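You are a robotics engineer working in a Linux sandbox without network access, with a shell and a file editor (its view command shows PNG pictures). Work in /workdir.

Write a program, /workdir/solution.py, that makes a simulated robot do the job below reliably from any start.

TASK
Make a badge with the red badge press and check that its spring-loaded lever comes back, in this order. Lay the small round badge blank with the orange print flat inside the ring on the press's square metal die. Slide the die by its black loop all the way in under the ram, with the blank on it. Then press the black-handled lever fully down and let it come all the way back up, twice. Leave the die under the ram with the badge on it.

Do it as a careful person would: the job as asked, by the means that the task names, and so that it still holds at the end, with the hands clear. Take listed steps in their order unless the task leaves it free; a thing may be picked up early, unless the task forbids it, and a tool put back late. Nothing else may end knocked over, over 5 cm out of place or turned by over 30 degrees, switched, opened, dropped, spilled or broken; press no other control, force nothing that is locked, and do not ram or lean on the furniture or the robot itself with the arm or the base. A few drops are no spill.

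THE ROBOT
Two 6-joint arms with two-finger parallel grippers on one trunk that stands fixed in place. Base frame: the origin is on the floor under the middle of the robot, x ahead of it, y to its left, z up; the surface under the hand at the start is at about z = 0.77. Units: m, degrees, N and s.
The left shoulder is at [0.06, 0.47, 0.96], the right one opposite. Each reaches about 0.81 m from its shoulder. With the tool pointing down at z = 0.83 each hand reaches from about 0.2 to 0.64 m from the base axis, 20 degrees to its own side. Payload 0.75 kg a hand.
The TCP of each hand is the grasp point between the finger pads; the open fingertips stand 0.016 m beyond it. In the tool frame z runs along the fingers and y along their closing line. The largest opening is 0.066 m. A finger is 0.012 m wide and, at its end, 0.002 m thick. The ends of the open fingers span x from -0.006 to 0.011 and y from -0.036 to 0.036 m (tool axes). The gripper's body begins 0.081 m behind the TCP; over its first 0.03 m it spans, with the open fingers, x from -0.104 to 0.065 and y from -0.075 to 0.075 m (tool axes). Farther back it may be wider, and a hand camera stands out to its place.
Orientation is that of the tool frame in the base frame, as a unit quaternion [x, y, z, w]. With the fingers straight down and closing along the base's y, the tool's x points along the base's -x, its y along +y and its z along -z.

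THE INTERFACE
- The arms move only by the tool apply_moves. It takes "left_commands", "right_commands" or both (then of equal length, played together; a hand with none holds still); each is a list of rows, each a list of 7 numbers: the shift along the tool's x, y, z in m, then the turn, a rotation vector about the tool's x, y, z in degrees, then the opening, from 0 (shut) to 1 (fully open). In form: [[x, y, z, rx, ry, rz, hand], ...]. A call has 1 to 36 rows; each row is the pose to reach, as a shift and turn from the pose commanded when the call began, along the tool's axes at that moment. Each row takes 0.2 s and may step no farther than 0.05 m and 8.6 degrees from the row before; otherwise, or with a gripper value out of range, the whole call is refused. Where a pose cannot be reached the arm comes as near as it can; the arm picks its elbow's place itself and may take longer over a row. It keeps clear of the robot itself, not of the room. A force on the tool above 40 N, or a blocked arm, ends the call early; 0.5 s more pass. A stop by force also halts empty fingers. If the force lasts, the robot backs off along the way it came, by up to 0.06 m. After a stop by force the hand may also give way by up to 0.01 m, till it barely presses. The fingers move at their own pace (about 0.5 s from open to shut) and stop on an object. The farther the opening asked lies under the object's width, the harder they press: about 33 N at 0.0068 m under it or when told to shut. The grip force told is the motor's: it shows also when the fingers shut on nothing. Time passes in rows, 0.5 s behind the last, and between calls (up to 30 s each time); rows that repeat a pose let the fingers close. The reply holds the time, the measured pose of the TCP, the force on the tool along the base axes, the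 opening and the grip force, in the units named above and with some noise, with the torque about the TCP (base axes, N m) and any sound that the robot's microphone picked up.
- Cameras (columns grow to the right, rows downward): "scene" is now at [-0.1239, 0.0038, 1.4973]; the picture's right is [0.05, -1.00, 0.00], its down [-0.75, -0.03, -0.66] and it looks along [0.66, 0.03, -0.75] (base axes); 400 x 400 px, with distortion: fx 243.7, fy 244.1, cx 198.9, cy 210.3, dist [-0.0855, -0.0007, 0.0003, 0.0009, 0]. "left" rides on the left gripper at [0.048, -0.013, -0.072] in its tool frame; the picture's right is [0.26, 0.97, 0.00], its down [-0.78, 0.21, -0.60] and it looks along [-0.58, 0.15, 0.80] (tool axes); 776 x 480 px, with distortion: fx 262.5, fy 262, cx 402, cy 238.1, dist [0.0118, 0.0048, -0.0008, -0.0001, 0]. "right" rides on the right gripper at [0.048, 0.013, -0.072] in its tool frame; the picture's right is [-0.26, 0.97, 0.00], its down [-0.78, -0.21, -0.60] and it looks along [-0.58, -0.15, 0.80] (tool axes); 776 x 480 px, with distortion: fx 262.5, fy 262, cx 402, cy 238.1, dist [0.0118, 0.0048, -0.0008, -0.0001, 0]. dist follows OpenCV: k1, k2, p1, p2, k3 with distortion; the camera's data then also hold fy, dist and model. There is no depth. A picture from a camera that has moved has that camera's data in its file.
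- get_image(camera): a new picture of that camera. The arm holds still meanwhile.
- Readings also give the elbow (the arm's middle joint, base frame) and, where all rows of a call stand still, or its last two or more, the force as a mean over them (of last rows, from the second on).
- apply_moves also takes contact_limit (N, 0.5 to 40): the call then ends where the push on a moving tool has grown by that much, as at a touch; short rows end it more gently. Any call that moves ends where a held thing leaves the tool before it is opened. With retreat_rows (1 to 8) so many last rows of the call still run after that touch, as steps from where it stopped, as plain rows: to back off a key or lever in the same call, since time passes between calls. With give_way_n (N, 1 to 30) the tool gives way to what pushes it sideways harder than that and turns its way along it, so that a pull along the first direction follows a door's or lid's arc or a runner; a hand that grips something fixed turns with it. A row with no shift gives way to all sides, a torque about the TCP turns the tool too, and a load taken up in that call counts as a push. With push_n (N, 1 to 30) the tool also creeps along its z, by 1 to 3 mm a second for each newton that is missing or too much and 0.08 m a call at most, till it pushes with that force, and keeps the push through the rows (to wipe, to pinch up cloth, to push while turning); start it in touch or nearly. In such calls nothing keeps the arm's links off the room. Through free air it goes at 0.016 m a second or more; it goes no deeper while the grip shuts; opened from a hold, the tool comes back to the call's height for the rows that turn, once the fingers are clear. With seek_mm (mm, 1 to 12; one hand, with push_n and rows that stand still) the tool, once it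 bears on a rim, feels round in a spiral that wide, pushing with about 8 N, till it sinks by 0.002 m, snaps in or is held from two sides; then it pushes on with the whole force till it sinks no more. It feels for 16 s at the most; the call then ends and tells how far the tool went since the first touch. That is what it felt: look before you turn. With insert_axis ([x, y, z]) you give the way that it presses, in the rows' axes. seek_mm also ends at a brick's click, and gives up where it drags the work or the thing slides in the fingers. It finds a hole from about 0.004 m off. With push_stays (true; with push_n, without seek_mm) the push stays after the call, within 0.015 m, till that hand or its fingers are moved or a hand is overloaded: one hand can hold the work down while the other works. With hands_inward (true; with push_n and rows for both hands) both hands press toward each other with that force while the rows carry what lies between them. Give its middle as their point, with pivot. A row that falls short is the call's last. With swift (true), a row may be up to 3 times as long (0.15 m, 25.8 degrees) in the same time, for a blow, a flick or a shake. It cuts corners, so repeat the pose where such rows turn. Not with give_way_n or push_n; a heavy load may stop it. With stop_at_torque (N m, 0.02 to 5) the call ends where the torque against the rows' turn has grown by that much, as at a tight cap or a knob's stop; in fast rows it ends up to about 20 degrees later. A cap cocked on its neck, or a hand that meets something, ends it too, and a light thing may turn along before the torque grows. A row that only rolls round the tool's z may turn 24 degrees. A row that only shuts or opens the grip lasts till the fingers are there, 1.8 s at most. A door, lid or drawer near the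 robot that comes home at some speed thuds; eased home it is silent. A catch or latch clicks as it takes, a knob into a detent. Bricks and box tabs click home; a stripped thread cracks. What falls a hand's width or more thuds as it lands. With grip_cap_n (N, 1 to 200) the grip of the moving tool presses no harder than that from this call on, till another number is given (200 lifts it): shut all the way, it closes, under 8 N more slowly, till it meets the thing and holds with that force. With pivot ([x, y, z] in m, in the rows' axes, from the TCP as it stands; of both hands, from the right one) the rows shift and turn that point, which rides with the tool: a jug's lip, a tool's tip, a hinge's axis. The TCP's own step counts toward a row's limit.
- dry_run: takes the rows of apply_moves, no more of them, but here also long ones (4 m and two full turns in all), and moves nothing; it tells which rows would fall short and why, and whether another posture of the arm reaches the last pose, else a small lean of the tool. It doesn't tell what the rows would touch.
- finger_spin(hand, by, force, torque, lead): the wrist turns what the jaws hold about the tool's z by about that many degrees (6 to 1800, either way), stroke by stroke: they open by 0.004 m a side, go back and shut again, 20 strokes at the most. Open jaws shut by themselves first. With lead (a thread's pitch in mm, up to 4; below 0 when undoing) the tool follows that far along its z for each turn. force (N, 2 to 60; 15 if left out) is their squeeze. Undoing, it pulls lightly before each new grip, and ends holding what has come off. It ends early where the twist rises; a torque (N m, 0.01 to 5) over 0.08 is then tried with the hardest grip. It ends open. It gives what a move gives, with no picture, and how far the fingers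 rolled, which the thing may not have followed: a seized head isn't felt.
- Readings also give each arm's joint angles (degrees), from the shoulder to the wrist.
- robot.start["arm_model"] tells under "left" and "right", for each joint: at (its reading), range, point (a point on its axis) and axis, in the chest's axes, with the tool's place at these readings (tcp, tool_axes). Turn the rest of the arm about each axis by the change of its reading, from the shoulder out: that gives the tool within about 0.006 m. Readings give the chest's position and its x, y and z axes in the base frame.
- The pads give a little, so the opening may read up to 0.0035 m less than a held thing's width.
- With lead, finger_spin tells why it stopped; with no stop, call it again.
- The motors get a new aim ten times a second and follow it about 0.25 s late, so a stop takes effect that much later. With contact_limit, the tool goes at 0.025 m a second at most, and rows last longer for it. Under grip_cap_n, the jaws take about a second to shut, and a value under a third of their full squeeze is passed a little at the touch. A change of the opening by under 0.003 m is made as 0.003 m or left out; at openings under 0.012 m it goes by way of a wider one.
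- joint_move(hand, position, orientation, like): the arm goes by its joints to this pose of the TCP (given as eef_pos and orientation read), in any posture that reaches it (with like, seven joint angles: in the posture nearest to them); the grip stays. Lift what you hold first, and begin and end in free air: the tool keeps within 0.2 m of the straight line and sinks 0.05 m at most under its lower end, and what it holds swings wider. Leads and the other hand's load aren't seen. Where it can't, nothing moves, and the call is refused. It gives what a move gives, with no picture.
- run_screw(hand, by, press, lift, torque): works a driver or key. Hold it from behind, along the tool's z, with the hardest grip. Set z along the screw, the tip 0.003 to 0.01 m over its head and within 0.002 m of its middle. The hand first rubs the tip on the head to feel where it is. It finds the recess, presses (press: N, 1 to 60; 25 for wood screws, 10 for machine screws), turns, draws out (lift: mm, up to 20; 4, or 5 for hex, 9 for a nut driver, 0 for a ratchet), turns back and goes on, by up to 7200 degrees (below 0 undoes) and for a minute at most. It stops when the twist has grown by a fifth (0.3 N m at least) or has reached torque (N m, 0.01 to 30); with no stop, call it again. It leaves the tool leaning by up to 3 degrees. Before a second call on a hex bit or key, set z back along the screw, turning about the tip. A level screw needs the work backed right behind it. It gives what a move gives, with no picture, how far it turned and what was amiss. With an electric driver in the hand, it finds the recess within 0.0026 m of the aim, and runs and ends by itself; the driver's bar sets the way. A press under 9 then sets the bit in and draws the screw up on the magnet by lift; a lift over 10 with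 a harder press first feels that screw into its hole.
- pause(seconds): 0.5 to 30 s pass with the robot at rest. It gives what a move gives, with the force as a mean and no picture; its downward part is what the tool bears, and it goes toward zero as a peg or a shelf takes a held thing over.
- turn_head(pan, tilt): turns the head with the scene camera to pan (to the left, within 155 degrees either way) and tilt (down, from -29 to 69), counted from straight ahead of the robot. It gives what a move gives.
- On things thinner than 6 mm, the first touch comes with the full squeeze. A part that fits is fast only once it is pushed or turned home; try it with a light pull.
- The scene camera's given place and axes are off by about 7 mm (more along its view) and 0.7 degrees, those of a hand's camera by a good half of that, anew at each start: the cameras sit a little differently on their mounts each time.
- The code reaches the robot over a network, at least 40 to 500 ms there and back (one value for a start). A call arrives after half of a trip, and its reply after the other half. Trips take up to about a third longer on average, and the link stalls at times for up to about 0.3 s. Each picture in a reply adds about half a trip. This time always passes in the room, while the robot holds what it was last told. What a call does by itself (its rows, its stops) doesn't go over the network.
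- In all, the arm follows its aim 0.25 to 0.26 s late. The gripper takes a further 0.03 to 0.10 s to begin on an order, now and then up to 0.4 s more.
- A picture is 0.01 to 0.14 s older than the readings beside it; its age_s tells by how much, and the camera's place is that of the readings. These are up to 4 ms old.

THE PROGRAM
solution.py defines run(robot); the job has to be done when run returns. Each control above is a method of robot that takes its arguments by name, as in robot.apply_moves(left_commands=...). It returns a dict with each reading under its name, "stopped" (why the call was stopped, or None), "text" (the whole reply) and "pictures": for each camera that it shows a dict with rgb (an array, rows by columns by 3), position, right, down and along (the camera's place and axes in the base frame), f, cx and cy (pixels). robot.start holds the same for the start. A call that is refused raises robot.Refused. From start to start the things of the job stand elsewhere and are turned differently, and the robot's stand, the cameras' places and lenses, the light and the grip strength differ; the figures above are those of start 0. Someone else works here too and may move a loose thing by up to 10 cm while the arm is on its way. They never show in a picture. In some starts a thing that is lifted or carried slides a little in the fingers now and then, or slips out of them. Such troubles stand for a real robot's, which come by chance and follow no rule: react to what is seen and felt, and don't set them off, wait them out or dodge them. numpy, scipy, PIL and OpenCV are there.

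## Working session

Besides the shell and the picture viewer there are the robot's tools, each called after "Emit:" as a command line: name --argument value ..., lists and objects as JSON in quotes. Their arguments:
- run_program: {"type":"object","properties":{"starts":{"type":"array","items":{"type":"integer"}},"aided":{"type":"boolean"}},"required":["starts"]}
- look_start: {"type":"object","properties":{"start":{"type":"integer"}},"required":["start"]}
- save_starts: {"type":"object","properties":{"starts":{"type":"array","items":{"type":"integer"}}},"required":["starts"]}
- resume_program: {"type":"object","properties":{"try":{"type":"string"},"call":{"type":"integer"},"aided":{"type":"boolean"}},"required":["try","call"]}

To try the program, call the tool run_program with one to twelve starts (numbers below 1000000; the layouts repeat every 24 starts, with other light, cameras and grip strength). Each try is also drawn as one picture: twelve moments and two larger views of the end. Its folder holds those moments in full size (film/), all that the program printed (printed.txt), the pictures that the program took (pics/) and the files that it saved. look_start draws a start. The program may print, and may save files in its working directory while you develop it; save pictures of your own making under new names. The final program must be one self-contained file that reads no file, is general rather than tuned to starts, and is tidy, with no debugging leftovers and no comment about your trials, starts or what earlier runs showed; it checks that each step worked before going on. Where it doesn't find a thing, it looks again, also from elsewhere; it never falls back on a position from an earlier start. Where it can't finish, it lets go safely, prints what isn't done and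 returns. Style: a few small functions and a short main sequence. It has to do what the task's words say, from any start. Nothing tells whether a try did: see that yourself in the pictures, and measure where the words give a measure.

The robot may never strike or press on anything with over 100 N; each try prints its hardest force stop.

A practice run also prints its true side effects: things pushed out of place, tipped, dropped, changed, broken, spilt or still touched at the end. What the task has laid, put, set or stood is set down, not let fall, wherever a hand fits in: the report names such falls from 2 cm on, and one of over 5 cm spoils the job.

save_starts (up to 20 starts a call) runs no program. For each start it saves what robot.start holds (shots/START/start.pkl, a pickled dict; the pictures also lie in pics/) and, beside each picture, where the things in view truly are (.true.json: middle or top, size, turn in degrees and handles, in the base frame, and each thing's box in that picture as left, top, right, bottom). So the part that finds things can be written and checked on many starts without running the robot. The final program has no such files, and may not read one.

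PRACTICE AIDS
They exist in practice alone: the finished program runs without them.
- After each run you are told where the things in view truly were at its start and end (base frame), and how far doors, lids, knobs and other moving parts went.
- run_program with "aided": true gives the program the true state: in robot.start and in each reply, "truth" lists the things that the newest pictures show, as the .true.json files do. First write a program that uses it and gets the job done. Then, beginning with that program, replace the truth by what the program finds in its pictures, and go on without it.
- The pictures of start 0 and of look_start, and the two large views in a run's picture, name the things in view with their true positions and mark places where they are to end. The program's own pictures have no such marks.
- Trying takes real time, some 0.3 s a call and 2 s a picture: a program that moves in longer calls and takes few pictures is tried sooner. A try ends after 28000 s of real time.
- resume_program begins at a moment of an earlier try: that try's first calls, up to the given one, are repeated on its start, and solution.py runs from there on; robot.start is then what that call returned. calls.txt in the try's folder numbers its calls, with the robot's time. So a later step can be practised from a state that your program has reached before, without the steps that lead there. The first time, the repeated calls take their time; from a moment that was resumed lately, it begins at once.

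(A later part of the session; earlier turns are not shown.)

View /workdir/dev/o.png

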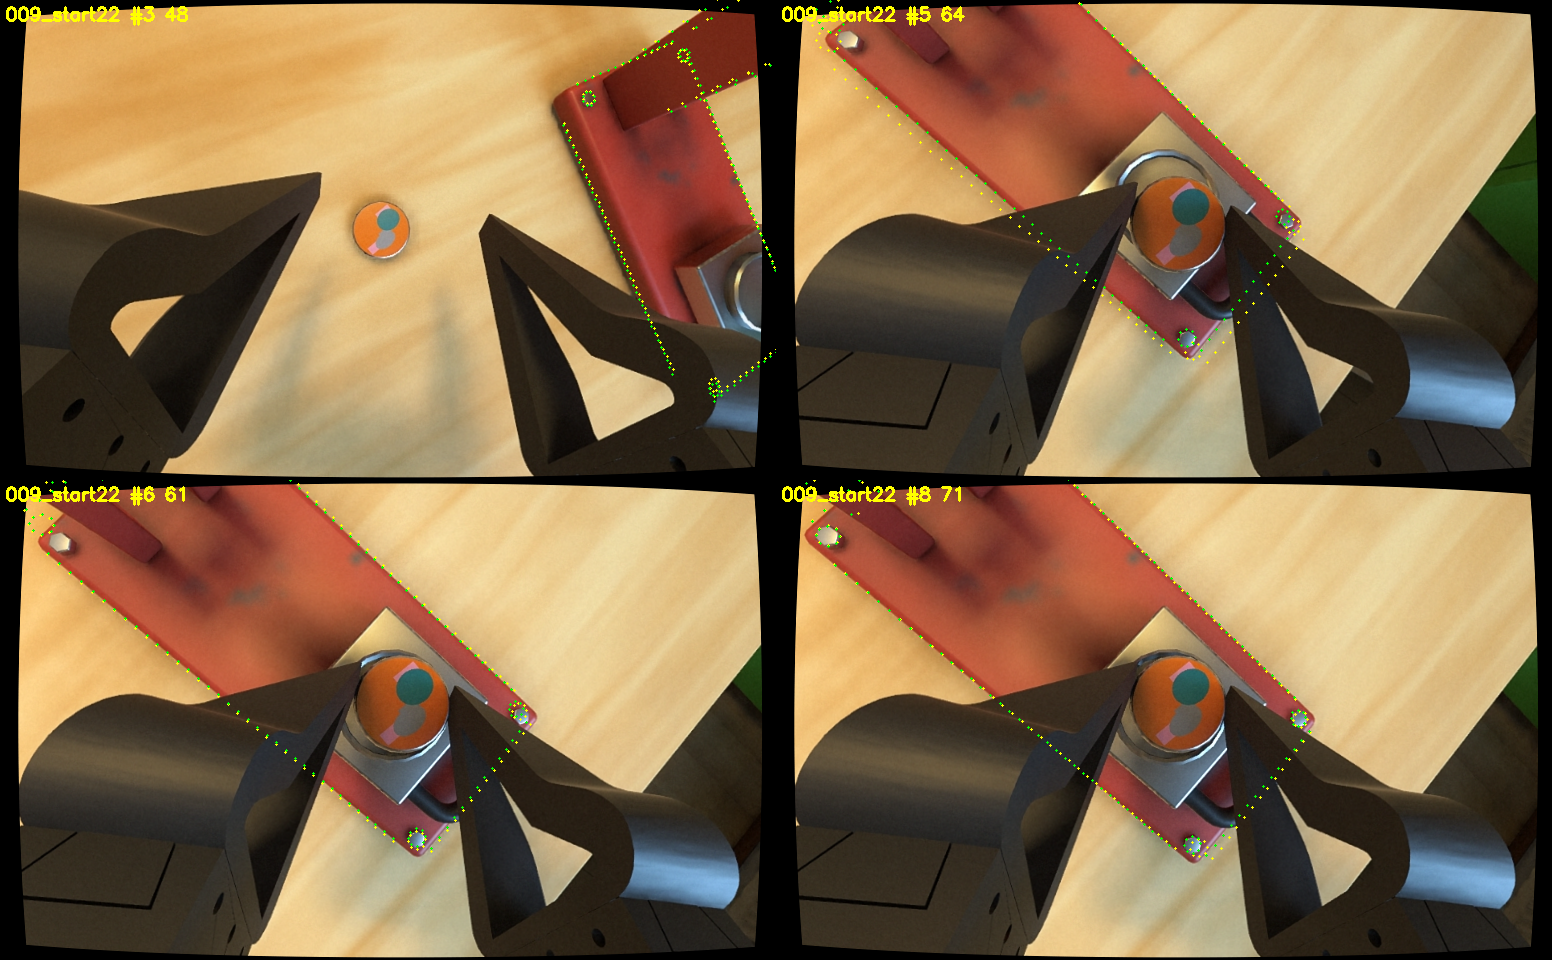

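```bash
cd /workdir && cat dev/main.py
```

```text
"""Makes a badge with the left hand: blank into the ring, die under the ram, lever down and up twice."""
import itertools
from contextlib import suppress

import cv2
import numpy as np
from numpy.linalg import inv, norm
from scipy.spatial.transform import Rotation

X, Y, Z = np.eye(3)
TABLE = 0.77
SHOULDER = np.array([0.06, 0.47, 0.96])
GAP = 0.066
TIP = np.array([0.003, 0.0, 0.016])  # the middle between the fingers' ends, from the TCP
HAND, REACH = 0.216, 0.55  # from the fingers' ends to the wrist, and from there to the shoulder without strain
LEAN = 40  # degrees of the fingers from straight down at which the hand's camera looks down

# The press in its own frame: origin on the table under the middle of the drawn-out die, x along the slide.
BASE = ((-0.0695, -0.0541, 0.0060), (0.1797, 0.0541, 0.020))
POSTS = [((0.1365, y, 0.045), (0.1755, y + 0.013, 0.100)) for y in (-0.0278, 0.0148)]
BOLTS = [(x, y, 0.0232) for x in (-0.058, 0.167) for y in (-0.0454, 0.0454)]
DIE_HALF, DIE_TOP, DIE_TRAVEL = 0.035, 0.036, 0.095
RING_FLOOR, RING_TOP = 0.038, 0.043
LOOP = np.array([-0.063, 0.0, 0.028])
PIVOT = np.array([0.155, 0.0, 0.110])
LEVER_UP = 57  # degrees above level; the ram meets the blank when the lever is level
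HANDLE, HANDLE_RADIUS = (0.145, 0.22), 0.013
BLANK_RADIUS, PRINT_RADIUS, BLANK_HEIGHT = 0.019, 0.018, 0.007


class Trouble(Exception):
    """A step that could not be done."""


# Poses

def unit(v):
    return v / norm(v, axis=-1, keepdims=True)


def pose(position=(0, 0, 0), turn=(0, 0, 0)):
    """4x4 pose from a position and a rotation matrix or vector."""
    result = np.eye(4)
    result[:3, :3] = turn if np.ndim(turn) == 2 else Rotation.from_rotvec(turn).as_matrix()
    result[:3, 3] = position
    return result


def apply(frame, points):
    return np.asarray(points) @ frame[:3, :3].T + frame[:3, 3]


def turn_of(frame):
    return Rotation.from_matrix(frame[:3, :3]).as_rotvec()


def between(start, goal, step):
    """Evenly spaced poses that lead from start to goal."""
    shift, turn = goal[:3, 3] - start[:3, 3], turn_of(inv(start) @ goal)
    count = int(max(norm(shift) / step, norm(turn) / 0.1)) + 1
    return [pose(s * shift) @ start @ pose(turn=s * turn) for s in np.arange(1, count + 1) / count]


def leaning(heading, lean, roll=180):
    """Hand axes with the fingers leaning from straight down toward a heading; at roll 180 the camera is on top."""
    return Rotation.from_euler("ZYZ", [heading, 180 - lean, roll], degrees=True).as_matrix()


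def from_above(point, heading=0):
    """The leaning pose at a point, nearest to a heading that leaves the wrist in reach and with room to roll."""
    x, y, _ = point - SHOULDER
    outward, far, back = np.degrees(np.arctan2(y, x)), np.hypot(x, y), HAND * np.sin(np.radians(LEAN))
    most = np.degrees(np.arccos(np.clip((far ** 2 + back ** 2 - REACH ** 2) / (2 * far * back), -1, 1)))
    return pose(point, leaning(outward - max(min(outward - heading, most), 14), LEAN))


def at_loop(press, slid, above=0.0):
    """The pose that has the loop's front bar between the fingertips, with the hand tipped away from the ram."""
    return press @ pose(LOOP + slid * X, -np.radians(22) * Y) @ pose((0, -0.008, above + 0.002), leaning(-90, 38))


def lever_frame(press, angle):
    return press @ pose(PIVOT, np.radians(angle) * Y)


def at_handle(press, angle=LEVER_UP + 6):
    """The pose in which the open fingers straddle the handle and the upper one bears on it."""
    lean = np.interp(angle, (0, LEVER_UP), (65, 105))
    return lever_frame(press, angle) @ pose((-0.19, 0, -0.023), leaning(-82, lean, -90)) @ pose(0.028 * Z)


def beside_handle(press):
    return at_handle(press) @ pose(-0.09 * Z)


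def lookout(press, place=(0, 0.15, 0.19)):
    """A pose high over the table from which the hand's camera sees the press and the table left of it."""
    return from_above(apply(press, place))


def hover(press, place, height):
    """The pose from which the fingers' lower corners take the blank at a place: square to the press if near it."""
    x, y, z = apply(inv(press), place)
    square = np.degrees(turn_of(press)[2]) - 85 + 2500 * max(abs(y) - 0.078, 0)
    goal = from_above(place + height * Z, square if x > 0.04 or z < DIE_TOP else 0)
    return pose(0.004 * unit(goal[:3, 2] * (X + Y))) @ goal


# Outlines: rows of (point, direction along the edge, direction in which the image's value falls)

def line(start, end, outward, count):
    start, end = np.array(start, float), np.array(end, float)
    return [(start + (end - start) * s, unit(end - start), outward) for s in np.linspace(0.08, 0.92, count)]


def circle(centre, radius, count, sign=1):
    spokes = [np.array([np.cos(a), np.sin(a), 0]) for a in np.arange(count) * 2 * np.pi / count]
    return [(centre + radius * s, np.cross(Z, s), sign * s) for s in spokes]


def box_outline(box, eye, counts):
    """The edges that bound a box as seen from the eye, with so many points on those along x, y and z."""
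    rows = []
    for axis, *sides in itertools.product(range(3), (0, 1), (0, 1)):
        start, end, outward = np.array(box[0]), np.array(box[1]), np.zeros(3)
        for other, side in zip(np.delete(range(3), axis), sides):
            start[other] = end[other] = box[side][other]
            outward[other] = 2 * side - 1
        if np.sum(outward * (eye - start) > 0) == 1:
            rows += line(start, end, outward, counts[axis])
    return rows


def press_outline(eye):
    return (box_outline(BASE, eye, (36, 14, 0))
            + [row for post in POSTS for row in box_outline(post, eye, (0, 0, 8))]
            + [row for bolt in BOLTS for row in circle(bolt, 0.0045, 8, -1)])


def die_outline():
    corners = DIE_HALF * np.array([X + Y, Y - X, -X - Y, X - Y, X + Y]) + DIE_TOP * Z
    return [row for a, b in zip(corners, corners[1:]) for row in line(a, b, -(a + b) * (X + Y), 14)]


def handle_outline(eye):
    across = unit(np.cross(X, eye))
    return [row for side in (across, -across)
            for row in line(*(HANDLE_RADIUS * side - r * X for r in HANDLE), side, 15)]


def finger_outline():
    """The edges of both open fingers' ends, in the tool's frame."""
    rows = []
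    for side in (1, -1):
        near, far = (np.array([x, side * GAP / 2, TIP[2]]) for x in (0.0078, -0.0018))
        back = near + side * 0.0026 * Y
        rows += line(back, back + 0.025 * np.array([0.213, side * 0.401, -1]), X, 12)
        rows += line(near, far, Z, 8)
        rows += line(far, far + 0.04 * np.array([-0.351, side * 0.094, -1]), -X, 14)
    return rows


# Pictures

class View:
    """An undistorted picture with colours relative to the tabletop's, and its camera's place as read."""

    def __init__(self, picture):
        self.focal = np.array([picture["f"], picture.get("fy", picture["f"])])
        self.centre = np.array([picture["cx"], picture["cy"]])
        axes = np.column_stack([picture[axis] for axis in ("right", "down", "along")])
        self.place = pose(picture["position"], Rotation.from_matrix(axes).as_rotvec())
        lens = np.vstack([np.column_stack([np.diag(self.focal), self.centre]), Z])
        rgb = cv2.undistort(np.ascontiguousarray(picture["rgb"]), lens, np.array(picture.get("dist", [0] * 5), float))
        rgb = cv2.GaussianBlur(rgb.astype(np.float32), (0, 0), 0.7)
        yellow = rgb[..., 1] - rgb[..., 2] / 2
        self.colour = rgb / np.median(rgb[yellow >= np.percentile(yellow, 85)], axis=0)
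        r, g, b = np.moveaxis(self.colour, -1, 0)
        black = cv2.dilate(((r < 0.36) & (r - g < 0.06)).astype(np.uint8), np.ones((3, 3)))
        self.dark, self.red = 1 - r, np.where(black, np.nan, r - g)
        self.orange = np.minimum(r - g, g - b + 0.1) / (r + 0.1)

    def pixels(self, points):
        """Pixels of points given in the camera's frame."""
        return points[..., :2] / np.maximum(points[..., 2:], 1e-3) * self.focal + self.centre

    def project(self, frame, outline):
        """An outline's points in the camera's frame, their pixels and their normals in the picture."""
        points, along, outward = (np.array(column, float) for column in zip(*outline))
        pixels = self.pixels(apply(frame, points))
        normals = unit(self.pixels(apply(frame, points + 1e-4 * along)) - pixels)[:, ::-1] * (1, -1)
        outward = self.pixels(apply(frame, points + 1e-4 * outward)) - pixels
        return apply(frame, points), pixels, normals * np.sign(np.sum(normals * outward, 1, keepdims=True))

    def plan(self, image, frame, low, high, step):
        """The image laid on a rectangle in a frame's x-y plane, and the places of its cells in that frame."""
        places = np.stack(np.meshgrid(*(np.arange(a, b, step) for a, b in zip(low, high)), [0], indexing="ij"), -1)[:, :, 0]
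        return sample(image, self.pixels(apply(frame, places))), places


def sample(image, pixels):
    rows = pixels.reshape(-1, pixels.shape[-2], 2).astype(np.float32)
    values = cv2.remap(image, rows, None, cv2.INTER_LINEAR, borderValue=(np.nan,) * 3)
    return values.reshape(pixels.shape[:-1] + image.shape[2:])


def fall(image, inner, outer):
    """How much the image falls from some pixels to others; for a colour image, how much it changes."""
    change = np.nan_to_num(sample(image, inner) - sample(image, outer))
    return change if image.ndim == 2 else norm(change, axis=-1)


def contrast(image, pixels, normals):
    """How clearly the image falls across an outline: each point counts from -1 to 1."""
    return np.sum(np.clip(fall(image, pixels - 3 * normals, pixels + 3 * normals) / 0.2, -1, 1), axis=-1)


def nearest_edges(image, pixels, normals, reach):
    """The steepest fall of the image along each normal, and how much to trust it."""
    steps = np.arange(-reach - 0.5, reach + 0.6, 0.5)
    falls = fall(image, *(pixels[:, None] + (steps[:, None] + d) * normals[:, None] for d in (-0.5, 0.5)))
    peak = falls.max(1)
    share = np.clip(falls - peak[:, None] / 2, 0, None) * (np.abs(steps - steps[falls.argmax(1), None]) < 2.5)
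    return pixels + (share @ steps / (share.sum(1) + 1e-9))[:, None] * normals, np.clip((peak - 0.02) / 0.04, 0, 1)


def fit(view, image, outline, guess, spread, search, about=None):
    """Lays an outline on the image's edges. Gives its frame in the camera's, and how many points met an edge.

    spread: how far the guess may be off, as three shifts and three turns of the frame `about` (else its own).
    search: the same in pixels."""
    about = guess if about is None else about
    prior = np.diag(np.maximum(spread, 1e-5) ** -2.0)

    def moved(x):
        return about @ pose(x[:3], x[3:]) @ inv(about) @ guess

    def solve(x, points, targets, normals, weights):
        local, here = apply(inv(moved(x)), points), view.pixels(points)
        slopes = np.column_stack([np.sum((view.pixels(apply(moved(x + d), local)) - here) * normals, 1) / 1e-5
                                  for d in 1e-5 * np.eye(6)])
        misses = np.sum((targets - here) * normals, 1)
        return x + np.linalg.solve(slopes.T * weights @ slopes + prior, slopes.T * weights @ misses - prior @ x)

    points, pixels, normals = view.project(guess, outline)
    shifts = np.array(list(itertools.product(range(-search, search + 1, 2), repeat=2)))
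    targets = pixels + shifts[contrast(image, pixels + shifts[:, None], normals).argmax()]
    x = solve(np.zeros(6), points, targets, normals, 0.05 * np.isfinite(sample(view.dark if image.ndim == 3 else image, targets)))
    for reach in (8, 8, 6, 5, 4, 3, 2, 2, 2):
        points, pixels, normals = view.project(moved(x), outline)
        targets, trust = nearest_edges(image, pixels, normals, min(reach, search))
        misses = norm(targets - pixels, axis=1)
        x = solve(x, points, targets, normals, trust / (1 + (3 * misses / reach) ** 2) / reach)
    return moved(x), np.sum(trust * (misses < 1))


def clearest(view, image, outline, frames):
    """Which of the frames puts the outline best on the image."""
    return int(np.argmax([contrast(image, *view.project(frame, outline)[1:]) for frame in frames]))


def spot_press(view):
    """The press's frame from afar, or None."""
    level = pose((TABLE + BASE[1][2]) * Z)
    red, places = view.plan(view.red, inv(view.place) @ level, (0, -0.6), (1.2, 0.6), 0.004)
    red = np.clip(np.nan_to_num(red) / 0.25, 0, 1)
    cells = np.stack(np.meshgrid(*[np.arange(-40, 41) * 0.004] * 2, indexing="ij"), -1)
    middle, found = np.mean(BASE, 0) * X + BASE[1][2] * Z, []
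    for yaw in np.radians(np.arange(-60, 61, 5)):
        x, y = np.moveaxis(cells @ pose(turn=yaw * Z)[:2, :2] + middle[:2], -1, 0)
        base = (BASE[0][0] < x) & (x < BASE[1][0]) & (abs(y) < BASE[1][1])
        shape = base & (np.maximum(abs(x - 0.01), abs(y)) > DIE_HALF)
        misses = cv2.matchTemplate(red, shape.astype(np.float32), cv2.TM_SQDIFF) / shape.sum()
        miss, _, (column, row), _ = cv2.minMaxLoc(misses)
        found.append((miss, level @ pose(places[row + 40, column + 40], yaw * Z) @ pose(-middle)))
    _, press = min(found, key=lambda item: item[0])
    guess = inv(view.place) @ press
    outline = press_outline(inv(guess)[:3, 3]) + die_outline()
    press, count = fit(view, view.red, outline, guess, (0.01, 0.01, 0, 0, 0, 0.1), 2)
    return view.place @ press if count > 65 else None


def spot_rim(view, level):
    """Where a round rim of the blank's size shows in a level frame, whichever face is up, or None."""
    step = 0.002
    colour, places = view.plan(view.colour, level, (-0.15, -0.06), (0.32, 0.44), step)
    slopes, lit = np.stack(np.gradient(colour, axis=(0, 1)), -1), colour[..., 0] > 0.4

    def at(image, offset):
        return np.roll(image, -np.rint(offset[:2] / step).astype(int), (0, 1))

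    edges = []
    for point, along, outward in circle(np.zeros(3), BLANK_RADIUS, 24):
        edge = np.nan_to_num(norm(slopes @ outward[:2], axis=-1) - 2 * norm(slopes @ along[:2], axis=-1))
        edges.append(at(np.clip(edge / 0.03, 0, 1), point) * at(lit, 1.4 * point))
    shares = np.mean(edges, axis=0)
    return places.reshape(-1, 3)[shares.argmax()] if shares.max() > 0.62 else None


# The arm

class Chain:
    """The arm's kinematics."""
    JOINTS = [0, 1, 3, 4, 5, 6]

    def __init__(self, start):
        model, chest = start["arm_model"]["left"], np.array(start["chest position"])
        self.rest = np.radians(model["at"])[self.JOINTS]
        self.points = np.array(model["point"])[self.JOINTS] + chest
        self.axes = unit(np.array(model["axis"])[self.JOINTS])
        self.tool = pose(model["tcp"] + chest, Rotation.from_matrix(np.transpose(model["tool_axes"])).as_rotvec())

    def forward(self, angles):
        """The tool's pose, and how it changes with each joint."""
        frame, joints = np.eye(4), []
        for point, axis, angle in zip(self.points, self.axes, angles - self.rest):
            joints.append((apply(frame, point), frame[:3, :3] @ axis))
            frame = frame @ pose(point, axis * angle) @ pose(-point)
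< truncated lines 320-396 >
...oing = np.abs(angles - turned) > least
            rising, turned = np.where(going, angles > turned, rising), np.where(going, angles, turned)
            aims.append(np.where(going, angles + self.lead[rising, joints], aims[-1]))
        self.send(aims[1:])
        if learn:
            left = np.clip((angles - self.angles) / 2, -0.005, 0.005)
            self.lead[rising, joints] += left * (np.abs(angles - first) > least)

    def move(self, *goals, step=0.02, learn=True):
        """Goes through poses in straight lines."""
        self.follow([tips for leg in zip((self.tips,) + goals, goals) for tips in between(*leg, step)], learn)

    def settle(self, goal, within=0.0015):
        for _ in range(6):
            if norm(goal[:3, 3] - self.tips[:3, 3]) > within:
                self.move(goal, step=0.01)

    def rise(self, height):
        """Goes straight up, if need be, to that height over the table."""
        if self.tips[2, 3] < TABLE + height - 0.005:
            self.move(pose((TABLE + height - self.tips[2, 3]) * Z) @ self.tips, step=0.01, learn=False)

    def swing(self, goal):
        """Goes by the joints through free air, into the posture with the elbow up and the camera on top."""
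        tool = self.as_read(goal)
        self.aim = self.chain.inverse(tool, np.radians((45, 25, 75, 10, 45, 160)))
        reply = self.robot.joint_move(hand="left", position=tool[:3, 3].tolist(),
                                      orientation=Rotation.from_matrix(tool[:3, :3]).as_quat().tolist(),
                                      like=np.insert(np.degrees(self.aim), 2, 0).tolist())
        self.note(reply)
        if reply["stopped"]:
            self.aim = self.angles

    def grip(self, gap, **options):
        self.opening = gap / GAP
        self.send([self.aim] * (2 if gap else 4), **options)

    def look(self):
        return take_view(self.robot, "left")

    def calibrate(self, view):
        """Finds how the camera sits on the hand, from the open fingers in its picture. False if they don't show."""
        given = inv(view.place) @ self.read @ pose(-TIP)
        fits = [fit(view, view.dark, finger_outline(), pose(depth * Z) @ given,
                    (0.005, 0.005, 0.008, 0.004, 0.004, 0.004), 36, np.eye(4)) for depth in (-0.008, 0, 0.008)]
        tool, count = max(fits, key=lambda item: item[1])
        self.mount = inv(tool @ pose(TIP))
        return count > 50


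# Finding things

def take_view(robot, camera):
    return View(robot.get_image(camera=camera)["pictures"][camera])


def far_views(robot):
    """Pictures from each camera, then from the head turned other ways."""
    for camera in ("scene", "left", "right"):
        yield take_view(robot, camera)
    for pan in (30, -30, 0):
        robot.turn_head(pan=pan, tilt=50)
        yield take_view(robot, "scene")


def find_press(robot):
    for press in map(spot_press, far_views(robot)):
        if press is not None:
            return press
    raise Trouble("the press was not found")


def sight(arm, press, view):
    """Corrects the hand's pose by the press in its picture. False if the press doesn't show well enough."""
    guess = inv(arm.camera) @ press
    outline = press_outline(inv(guess)[:3, 3])
    found, count = fit(view, view.red, outline, guess, (0.02,) * 3 + (0.06,) * 3, 50, np.eye(4))
    if count >= 45:
        arm.correct(press @ inv(found))
    return count >= 45


def see_die(arm, press, view):
    """Where the die is, as its shift in the press's frame."""
    if sight(arm, press, view):
        seen = inv(arm.camera) @ press
        frames = [seen @ pose(slid * X) for slid in np.linspace(0, DIE_TRAVEL, 50)]
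        guess = frames[clearest(view, view.red, die_outline(), frames)]
        found, count = fit(view, view.red, die_outline(), guess, (0.005, 0.002, 0.001, 0, 0, 0), 6)
        if count >= 14:
            return (inv(seen) @ found)[:3, 3]
    raise Trouble("the die was not seen")


def see_disc(arm, view, image, radius, guesses, search):
    """The middle of a level disc near one of the guesses, or None, and whether it bears the orange print."""
    fits = [fit(view, image, circle(np.zeros(3), radius, 40), inv(arm.camera) @ pose(guess),
                (0.05, 0.05, 0.02, 0, 0, 0), search) for guess in guesses]
    found, count = max(fits, key=lambda item: item[1])
    inside = sample(view.orange, view.project(found, circle(np.zeros(3), 0.7 * radius, 20))[1])
    return (arm.camera @ found)[:3, 3] if count >= 15 else None, np.mean(inside > 0.15) > 0.3


def look_for_blank(arm, press):
    """The middle of the blank's top, or None, and whether its print is up. It may lie on the table or the press."""
    view = arm.look()
    sight(arm, press, view)
    levels = [press @ pose((height + BLANK_HEIGHT) * Z) for height in (0, BASE[1][2], RING_FLOOR)]
    rims = [spot_rim(view, inv(arm.camera) @ level) for level in levels]
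    guesses = [apply(level, rim) for level, rim in zip(levels, rims) if rim is not None]
    if not guesses:
        return None, False
    blank, print_up = see_disc(arm, view, view.orange, PRINT_RADIUS, guesses, 8)
    if blank is None or not print_up:
        return see_disc(arm, view, view.colour, BLANK_RADIUS, guesses, 4)
    return blank, True


def find_blank(arm, press):
    """Looks from several places over the table and the press, and then closely at what shows from there."""
    arm.grip(GAP)
    for place in (0, 0.15, 0.19), (0, 0.29, 0.19), (-0.02, 0.04, 0.11), (0.1, 0.2, 0.15), (-0.08, 0.22, 0.15):
        arm.move(lookout(press, place))
        blank, _ = look_for_blank(arm, press)
        if blank is not None:
            arm.move(hover(press, blank, 0.07))
            blank, _ = look_for_blank(arm, press)
        if blank is not None:
            return blank
    raise Trouble("the blank was not found")


def ring_offset(arm, press):
    """How far the die is slid in, and how far the blank's print is from where it lies when flat in the ring."""
    view = arm.look()
    die = see_die(arm, press, view)
    home = apply(press, die + (RING_FLOOR + BLANK_HEIGHT) * Z)
    blank, print_up = see_disc(arm, view, view.orange, PRINT_RADIUS, [home, home + 0.012 * Z], 40)
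    if blank is None or not print_up:
        raise Trouble("the blank's print was not seen at the die")
    return die[0], blank - home


def lies_in_ring(arm, press):
    arm.move(from_above(apply(press, (0, 0, 0.08))))
    _, offset = ring_offset(arm, press)
    return norm(offset[:2]) < 0.0035 and abs(offset[2]) < 0.006


def is_loaded(arm, press):
    """Looks under the ram from the side: is the die all the way in? The blank has to be in its ring."""
    arm.move(press @ pose((0.05, 0.07, 0.10), leaning(-70, 38)))
    slid, offset = ring_offset(arm, press)
    if norm(offset[:2]) > 0.006:
        raise Trouble("the blank has left the ring")
    return slid > DIE_TRAVEL - 0.003


def see_lever(arm, press):
    """The lever's angle, seen from beside its handle."""
    arm.grip(GAP)
    arm.move(beside_handle(press), beside_handle(press) @ pose(0.07 * X))
    view = arm.look()
    sight(arm, press, view)
    angles = np.arange(0, LEVER_UP + 10, 0.5)
    frames = [inv(arm.camera) @ lever_frame(press, angle) for angle in angles]
    outline = handle_outline(apply(inv(lever_frame(press, LEVER_UP)), arm.camera[:3, 3]))
    return angles[clearest(view, view.dark, outline, frames)]


def hand_angle(arm, press):
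    """The angle at which the upper finger holds the lever."""
    x, _, z = apply(inv(press) @ arm.tips, -0.028 * Z) - PIVOT
    return np.degrees(np.arctan2(z, -x) + np.arctan2(0.023, 0.19))


# The steps

def get_ready(arm):
    """Finds the press, and learns from the hand's pictures where the hand and its camera truly are."""
    press = find_press(arm.robot)
    arm.swing(lookout(press))
    arm.grip(GAP)
    for place in (0, 0.15, 0.19), (0.04, 0.13, 0.13), (-0.02, 0.1, 0.14):
        arm.move(lookout(press, place))
        view = arm.look()
        if arm.calibrate(view) and sight(arm, press, view):
            return press
    raise Trouble("the hand's camera did not show the fingers and the press")


def pick_up(arm, press, blank):
    """Closes in on the blank, looking again at each stop, and takes it by its rim. Tells whether its print is up."""
    arm.grip(0.056)
    for _ in range(6):
        arm.settle(hover(press, blank, 0.018), 0.002)
        before, (blank, print_up) = blank, look_for_blank(arm, press)
        if blank is None:
            raise Trouble("the blank is no longer where it was")
        if norm((hover(press, blank, 0) - arm.tips)[:2, 3]) < 0.005:
            break
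        if norm(blank - before) > 0.02:
            arm.rise(blank[2] - TABLE + 0.07)
            arm.move(hover(press, blank, 0.07))
    depth = TABLE + RING_TOP + 0.007 - blank[2] if blank[2] > TABLE + DIE_TOP else -0.003
    arm.settle(hover(press, blank, 0.015))
    arm.move(hover(press, blank, depth), step=0.006, learn=False)
    arm.grip(0, grip_cap_n=15)
    if not arm.holds_blank:
        raise Trouble("the fingers missed the blank")
    return print_up


def carry(arm, press, x, y):
    """Takes the held blank to a place left of the press, just high enough to clear what it lay on."""
    here = apply(inv(press), arm.tips[:3, 3]) + 0.014 * Z
    arm.rise(here[2])
    arm.move(*(from_above(apply(press, (a, b, here[2]))) for a, b in ((here[0], max(here[1], 0.11)), (x, y))))


def turn_over(arm, press):
    """Rolls the hand over low above the table, so that the blank leans past upright, and lets it tip onto its back."""
    def rolled(height, lean, roll):
        return press @ pose((0.06, 0.2, height), leaning(-70, lean, roll))

    carry(arm, press, 0.06, 0.2)
    arm.move(rolled(0.04, LEAN, 180), rolled(0.04, LEAN, 270), rolled(0.045, 55, 360), rolled(0.045, 70, 360))
    arm.grip(0.056)
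    arm.move(rolled(0.09, 55, 360), rolled(0.11, LEAN, 270), rolled(0.13, LEAN, 180))


def set_in_ring(arm, press):
    """Lifts the blank over the die, lines it up with the ring and lets go just over the ring's floor."""
    if norm(apply(inv(press), arm.tips[:3, 3])[:2]) > DIE_HALF:
        carry(arm, press, 0, 0.11)
    arm.rise(0.063)
    arm.move(from_above(apply(press, (0, 0, 0.063))))
    release = TABLE + RING_TOP + 0.007
    for _ in range(12):
        _, offset = ring_offset(arm, press)
        height, off = arm.tips[2, 3] - release, norm(offset[:2])
        if height < 0.004 and off < 0.002:
            return arm.grip(0.05)
        goal = from_above(np.r_[(arm.tips[:3, 3] - offset)[:2], release])
        if 0.004 < height < 0.014 and off < 0.002:
            arm.move(goal, step=0.004, learn=False)
        else:
            arm.settle(pose(0.009 * Z) @ goal, 0.001)
    raise Trouble("the blank could not be lined up with the ring")


def lay_blank(arm, press):
    blank = find_blank(arm, press)
    if norm(apply(inv(press), blank)[:2]) < 0.01 and lies_in_ring(arm, press):
        return
    if not pick_up(arm, press, blank):
        turn_over(arm, press)
        raise Trouble("the blank had to be turned over first")
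    set_in_ring(arm, press)
    arm.rise(0.08)
    if not lies_in_ring(arm, press):
        raise Trouble("the blank is not flat in the ring")


def slide_die(arm, press):
    """Takes the die by its loop and slides it in against its stop."""
    arm.grip(0.026)
    arm.move(at_loop(press, 0, 0.06))
    slid = see_die(arm, press, arm.look())[0]
    arm.move(at_loop(press, slid, 0.02))
    slid = see_die(arm, press, arm.look())[0]
    arm.settle(at_loop(press, slid, 0.018), 0.002)
    arm.move(at_loop(press, slid), step=0.006, learn=False)
    arm.grip(0, grip_cap_n=10)
    if not 0.005 < arm.gap < 0.02:
        raise Trouble("the fingers missed the loop")
    with suppress(Trouble):  # meeting the stop may end the move
        arm.move(at_loop(press, DIE_TRAVEL + 0.007), step=0.006, learn=False)
    slid = apply(inv(press), arm.tips[:3, 3])[0] - LOOP[0]
    arm.grip(0.026)
    arm.move(at_loop(press, slid, 0.03), at_loop(press, min(slid, 0.05), 0.06), step=0.01)
    if not is_loaded(arm, press):
        raise Trouble("the die is not all the way in")


def work_lever(arm, press):
    """Presses the handle down until it goes no farther, then eases it up on its spring."""
    def arc(start, end):
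        arm.follow([at_handle(press, angle) for angle in np.linspace(start, end, int(abs(end - start) / 3) + 2)[1:]])
        return hand_angle(arm, press)

    arm.move(beside_handle(press), at_handle(press))
    reached = [arc(LEVER_UP + 6, 2)]
    with suppress(Trouble):  # meeting the blank may end the move
        for aim in range(2, -16, -2):
            reached.append(arc(aim, aim - 2))
            if len(reached) > 2 and reached[-3] - reached[-1] < 1.5:
                break
    with suppress(Trouble):
        arc(hand_angle(arm, press), LEVER_UP + 6)
    if min(reached) > 6:
        raise Trouble("the lever did not go fully down")


def check_lever(arm, press, rest):
    if see_lever(arm, press) < rest - 3:
        raise Trouble("the lever did not come all the way back up")


def finish(arm, press):
    if not is_loaded(arm, press):
        slide_die(arm, press)
    arm.move(lookout(press))


def let_go(arm, press):
    """Puts a held blank back on the table, opens the fingers and takes the hand clear of the press."""
    if arm.holds_blank:
        with suppress(Trouble):
            carry(arm, press, 0, 0.12)
            arm.move(from_above(apply(press, (0, 0.12, 0.007))), step=0.01, learn=False)
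    with suppress(Trouble):
        arm.grip(min(arm.gap + 0.018, GAP))
        arm.move(arm.tips @ pose(-0.08 * Z), lookout(press), learn=False)


def attempt(step, arm, press, *more):
    """Does a step. After a trouble it lets go, finds the press anew and begins that step again, a few times."""
    for left in range(6, -1, -1):
        try:
            return step(arm, press, *more)
        except Trouble as trouble:
            print(f"{step.__name__}: {trouble}")
            let_go(arm, press)
            if not left:
                raise
            press[:] = get_ready(arm)


def run(robot):
    to_do = ["lay the blank in the ring", "slide the die in", "work the lever once", "work it a second time",
             "check the die and take the hand away"]
    try:
        arm = Arm(robot)
        press = get_ready(arm)
        attempt(lay_blank, arm, press)
        to_do.pop(0)
        attempt(slide_die, arm, press)
        to_do.pop(0)
        rest = attempt(see_lever, arm, press)
        for _ in range(2):
            attempt(work_lever, arm, press)
            attempt(check_lever, arm, press, rest)
            to_do.pop(0)
        attempt(finish, arm, press)
        print("Done: the badge is on the die under the ram, and the lever came back up twice.")
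    except (Trouble, robot.Refused) as trouble:
        print(f"Gave up, as {trouble}. Not done: {'; '.join(to_do)}.")
```

```bash
cd /workdir && cat dev/dbg.py && ls dev runs && cat dev/ov.py dev/lm.py
```

```text
# ---- development wrapper ----
import pickle, functools
np.set_printoptions(precision=1, suppress=True, linewidth=220)
import builtins
_OUT = open('debug.txt', 'w')
def print(*a):
    builtins.print(*a, file=_OUT, flush=True)
    if not str(a[0]).startswith((' ', '=')): builtins.print(*a)
LOG = []; ST = dict(reply=None, press=None, arm=None)
def tr():
    T = (ST['reply'] or {}).get('truth')
    if not T or not [t for t in T if 'top' in t]: return ''
    die = np.array([t for t in T if 'top' in t][0]['top'])
    slid = [t for t in T if t.get('moves') == 'slides'][0]['now']
    lev = [t['now'] for t in T if t.get('moves') == 'turns']
    b = [t for t in T if t['name'] == 'badge blank']
    return f"TRUE slid {slid*1000:.1f} lever {lev and lev[0]} blank {b and (np.array(b[0]['centre']) - die + [slid, 0, DIE_TOP]) * 1000} tilt {b and b[0]['tilt']}"
def loc(p):
    return None if p is None else (apply(inv(ST['press']), p) * 1000 if ST['press'] is not None else p * 1000)
_note = Arm.note
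def note(self, reply):
    ST['reply'] = reply; ST['arm'] = self; _note(self, reply)
    print(f"   t {reply['time_s']:.0f} tips {loc(self.tips[:3, 3])} gap {self.gap*1000:.1f} F {np.array(reply['left_ft_force']).round()} {tr()}", reply.get('stopped') or '')
Arm.note = note
_fit = fit; CNT = []
def fit(*a, **k):
    r = _fit(*a, **k); CNT.append(round(r[1])); return r
def take_view(robot, camera):
    r = robot.get_image(camera=camera); arm = ST['arm']
    LOG.append(('look', dict(camera=camera, picture=r['pictures'][camera], truth=r.get('truth'), read=arm.read, tips=arm.tips, mount=arm.mount, gap=arm.gap, press=ST['press'])))
    print(f' look #{len(LOG)-1} {camera}')
    return View(r['pictures'][camera])
def wrap(name, fmt):
    f = globals()[name]
    @functools.wraps(f)
    def g(*a, **k):
        n = len(CNT); old = ST['arm'].tips
        if fmt is None: print('==', name)
        r = f(*a, **k)
        if fmt is not None: print(' ', name, CNT[n:], fmt(r, old))
        return r
    globals()[name] = g
def _p(r, old):
    if r is not None: ST['press'] = r
    return None if r is None else (r[:3, 3] * 1000, np.degrees(turn_of(r)))
wrap('spot_press', _p)
wrap('see_disc', lambda r, o: (loc(r[0]), bool(r[1])))
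wrap('look_for_blank', lambda r, o: (loc(r[0]), bool(r[1])))
wrap('sight', lambda r, o: f"{r} jump {(ST['arm'].tips - o)[:3, 3] * 1000} tips {loc(ST['arm'].tips[:3, 3])} turn {np.degrees(turn_of(ST['arm'].turn_error))}")
wrap('see_die', lambda r, o: r * 1000)
wrap('ring_offset', lambda r, o: r[1] * 1000)
wrap('see_lever', lambda r, o: r)
wrap('hand_angle', lambda r, o: round(r, 1))
for n in ('pick_up', 'set_in_ring', 'find_blank', 'slide_die', 'work_lever', 'is_loaded', 'let_go', 'lies_in_ring', 'turn_over', 'get_ready'): wrap(n, None)
_cal = Arm.calibrate
def cal(self, view):
    n = len(CNT); r = _cal(self, view); print('  calibrate', CNT[n:], self.mount[:3, 3] * 1000); return r
Arm.calibrate = cal
_run = run
def run(robot):
    try: _run(robot)
    finally: pickle.dump(LOG, open('log.pkl', 'wb'))
dev:
C.pkl
an1.py
arm.py
ba.py
baT.pkl
core.py
crop.py
dbg.py
exp.py
fing.py
lib0.py
lm.py
main.py
main_v1.py
mont.py
o.png
ov.py
pressfit.py
rect.py
t1.py
t10.py
t11.py
t12.py
t13.py
t14.py
t2.py
t3.py
t4.py
t5.py
t6.py
t7.py
t8.py
t9.py
v1.py
v2.py

runs:
003_start0
004_start0
005_start7
005_start8
006_start8
007_start11
007_start2
007_start7
008_start11
008_start16
008_start2
008_start22
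008_start7
008_start8
009_start16
009_start2
009_start22
009_start7
# ov.py run:i,j : overlay prior (yellow) and fitted (green) press outlines
import sys,pickle,cv2,numpy as np
sys.path.insert(0,'dev')
from main import *
np.set_printoptions(precision=1,suppress=True)
ims=[]
for a in sys.argv[1:]:
    r,ids=a.split(':'); L=pickle.load(open(f'runs/{r}/log.pkl','rb'))
    for i in map(int,ids.split(',')):
        e=L[i][1]; v=View(e['picture']); press=e['press']; g=inv(e['tips']@e['mount'])@press
        ol=press_outline(inv(g)[:3,3])
        found,c=fit(v,v.red,ol,g,(0.02,)*3+(0.06,)*3,50,np.eye(4))
        p=e['picture']; K=np.array([[p['f'],0,p['cx']],[0,p['fy'],p['cy']],[0,0,1]])
        im=cv2.undistort(p['rgb'],K,np.array(p['dist']))[...,::-1].copy()
        for fr,col in((g,(0,255,255)),(found,(0,255,0))):
            for px in v.project(fr,ol)[1]: cv2.circle(im,tuple((px+.5).astype(int)),1,col,-1)
        cv2.putText(im,f'{r} #{i} {c:.0f}',(5,20),0,0.6,(0,255,255),2); ims.append(im)
if len(ims)%2: ims.append(ims[0]*0)
cv2.imwrite('dev/o.png',np.vstack([np.hstack(ims[i:i+2]) for i in range(0,len(ims),2)]))
# lm.py out cols run:idx ...   montage of logged looks
import sys,pickle,cv2,numpy as np
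out,cols=sys.argv[1],int(sys.argv[2]); ims=[]; C={}
for a in sys.argv[3:]:
    r,ids=a.split(':')
    L=C.setdefault(r,pickle.load(open(f'runs/{r}/log.pkl','rb')))
    for i in map(int,ids.split(',')):
        im=L[i][1]['picture']['rgb'][...,::-1].copy()
        if im.shape[1]==776: im=im[::-1,::-1].copy()
        else: im=np.pad(cv2.resize(im,(480,480)),((0,0),(0,296),(0,0)))
        cv2.putText(im,f'{r} #{i}',(5,20),0,0.6,(0,255,255),2); ims.append(im)
while len(ims)%cols: ims.append(ims[0]*0)
m=np.vstack([np.hstack(ims[i:i+cols]) for i in range(0,len(ims),cols)])
cv2.imwrite(out,cv2.resize(m,None,fx=0.75,fy=0.75,interpolation=cv2.INTER_AREA))
```

```bash
cd /workdir && sed -n 315,400p dev/main.py
```

```text
        frame, joints = np.eye(4), []
        for point, axis, angle in zip(self.points, self.axes, angles - self.rest):
            joints.append((apply(frame, point), frame[:3, :3] @ axis))
            frame = frame @ pose(point, axis * angle) @ pose(-point)
        frame = frame @ self.tool
        return frame, np.column_stack([np.r_[np.cross(axis, frame[:3, 3] - point), axis] for point, axis in joints])

    def inverse(self, goal, angles):
        """The joint angles for a pose that lie nearest to the given ones."""
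        for _ in range(50):
            frame, slopes = self.forward(angles)
            miss = np.r_[goal[:3, 3] - frame[:3, 3], turn_of(goal @ inv(frame))]
            if np.abs(miss).max() < 1e-6:
                return angles
            step = np.linalg.solve(slopes.T @ slopes + 1e-6 * np.eye(6), slopes.T @ miss)
            angles = angles + step * min(1, 0.3 / np.abs(step).max())
        raise Trouble("a place is out of reach")


class Arm:
    """Takes the left fingertips to true poses, allowing for joint friction and for what the readings get wrong."""

    def __init__(self, robot):
        self.robot, self.chain = robot, Chain(robot.start)
        # How far each joint has to be aimed ahead of its goal, while its angle falls and while it rises.
        self.lead = np.radians([[-0.2, -2.2, -0.55, -0.25, -0.4, -0.2], [0.2, -0.35, 0.0, 0.1, 0.25, 0.25]])
        self.turn_error, self.shift_error = np.eye(4), np.zeros(3)
        self.opening, self.mount = 1.0, None
        self.note(robot.start)
        self.aim = self.angles

    def note(self, reply):
        tool = pose(reply["left_eef_pos"], Rotation.from_quat(reply["left_orientation"]).as_rotvec())
        self.read = tool @ pose(TIP)
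        self.angles = self.chain.inverse(tool, np.radians(reply["left_joint angles"])[Chain.JOINTS])
        self.gap = reply["left_finger_gap"]

    @property
    def holds_blank(self):
        return self.opening == 0 and abs(self.gap - 2 * BLANK_RADIUS) < 0.005

    @property
    def tips(self):
        """The true pose of the middle between the fingers' ends."""
        return pose(self.read[:3, 3] + self.shift_error, (self.turn_error @ self.read)[:3, :3])

    @property
    def camera(self):
        return self.tips @ self.mount

    def correct(self, camera):
        """Takes in where the hand's camera truly is."""
        tips = camera @ inv(self.mount)
        self.turn_error = pose(turn=tips[:3, :3] @ self.read[:3, :3].T)
        self.shift_error = tips[:3, 3] - self.read[:3, 3]

    def as_read(self, tips):
        """The TCP's reading when the fingertips are truly at that pose."""
        return pose(tips[:3, 3] - self.shift_error, (inv(self.turn_error) @ tips)[:3, :3]) @ pose(-TIP)

    def send(self, aims, **options):
        """Plays joint aims as rows, with more rows between those that lie far apart."""
        aims = [aim for a, b in zip([self.aim] + aims, aims)
                for aim in np.linspace(a, b, int(np.abs(b - a) @ (17, 17, 12, 7.5, 7.5, 7.5)) + 2)[1:]]
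        for part in (aims[start:start + 36] for start in range(0, len(aims), 36)):
            before = inv(self.chain.forward(self.aim)[0])
            steps = [before @ self.chain.forward(aim)[0] for aim in part]
            rows = [np.r_[step[:3, 3], np.degrees(turn_of(step)), self.opening].tolist() for step in steps]
            reply = self.robot.apply_moves(left_commands=rows, **options)
            self.note(reply)
            self.aim = self.angles if reply["stopped"] else part[-1]
            if reply["stopped"]:
                raise Trouble(f"the arm was stopped ({reply['stopped']})")

    def follow(self, path, learn=False):
        """Goes along close poses. What is left of the way at the end of a free move teaches the joints' lead."""
        aims, first, angles, turned = [self.aim], self.angles, self.angles, self.angles
        rising, joints, least = np.zeros(6, int), range(6), np.radians(0.08)
        for tips in path:
            angles = self.chain.inverse(self.as_read(tips), angles)
            going = np.abs(angles - turned) > least
            rising, turned = np.where(going, angles > turned, rising), np.where(going, angles, turned)
            aims.append(np.where(going, angles + self.lead[rising, joints], aims[-1]))
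        self.send(aims[1:])
        if learn:
            left = np.clip((angles - self.angles) / 2, -0.005, 0.005)
```

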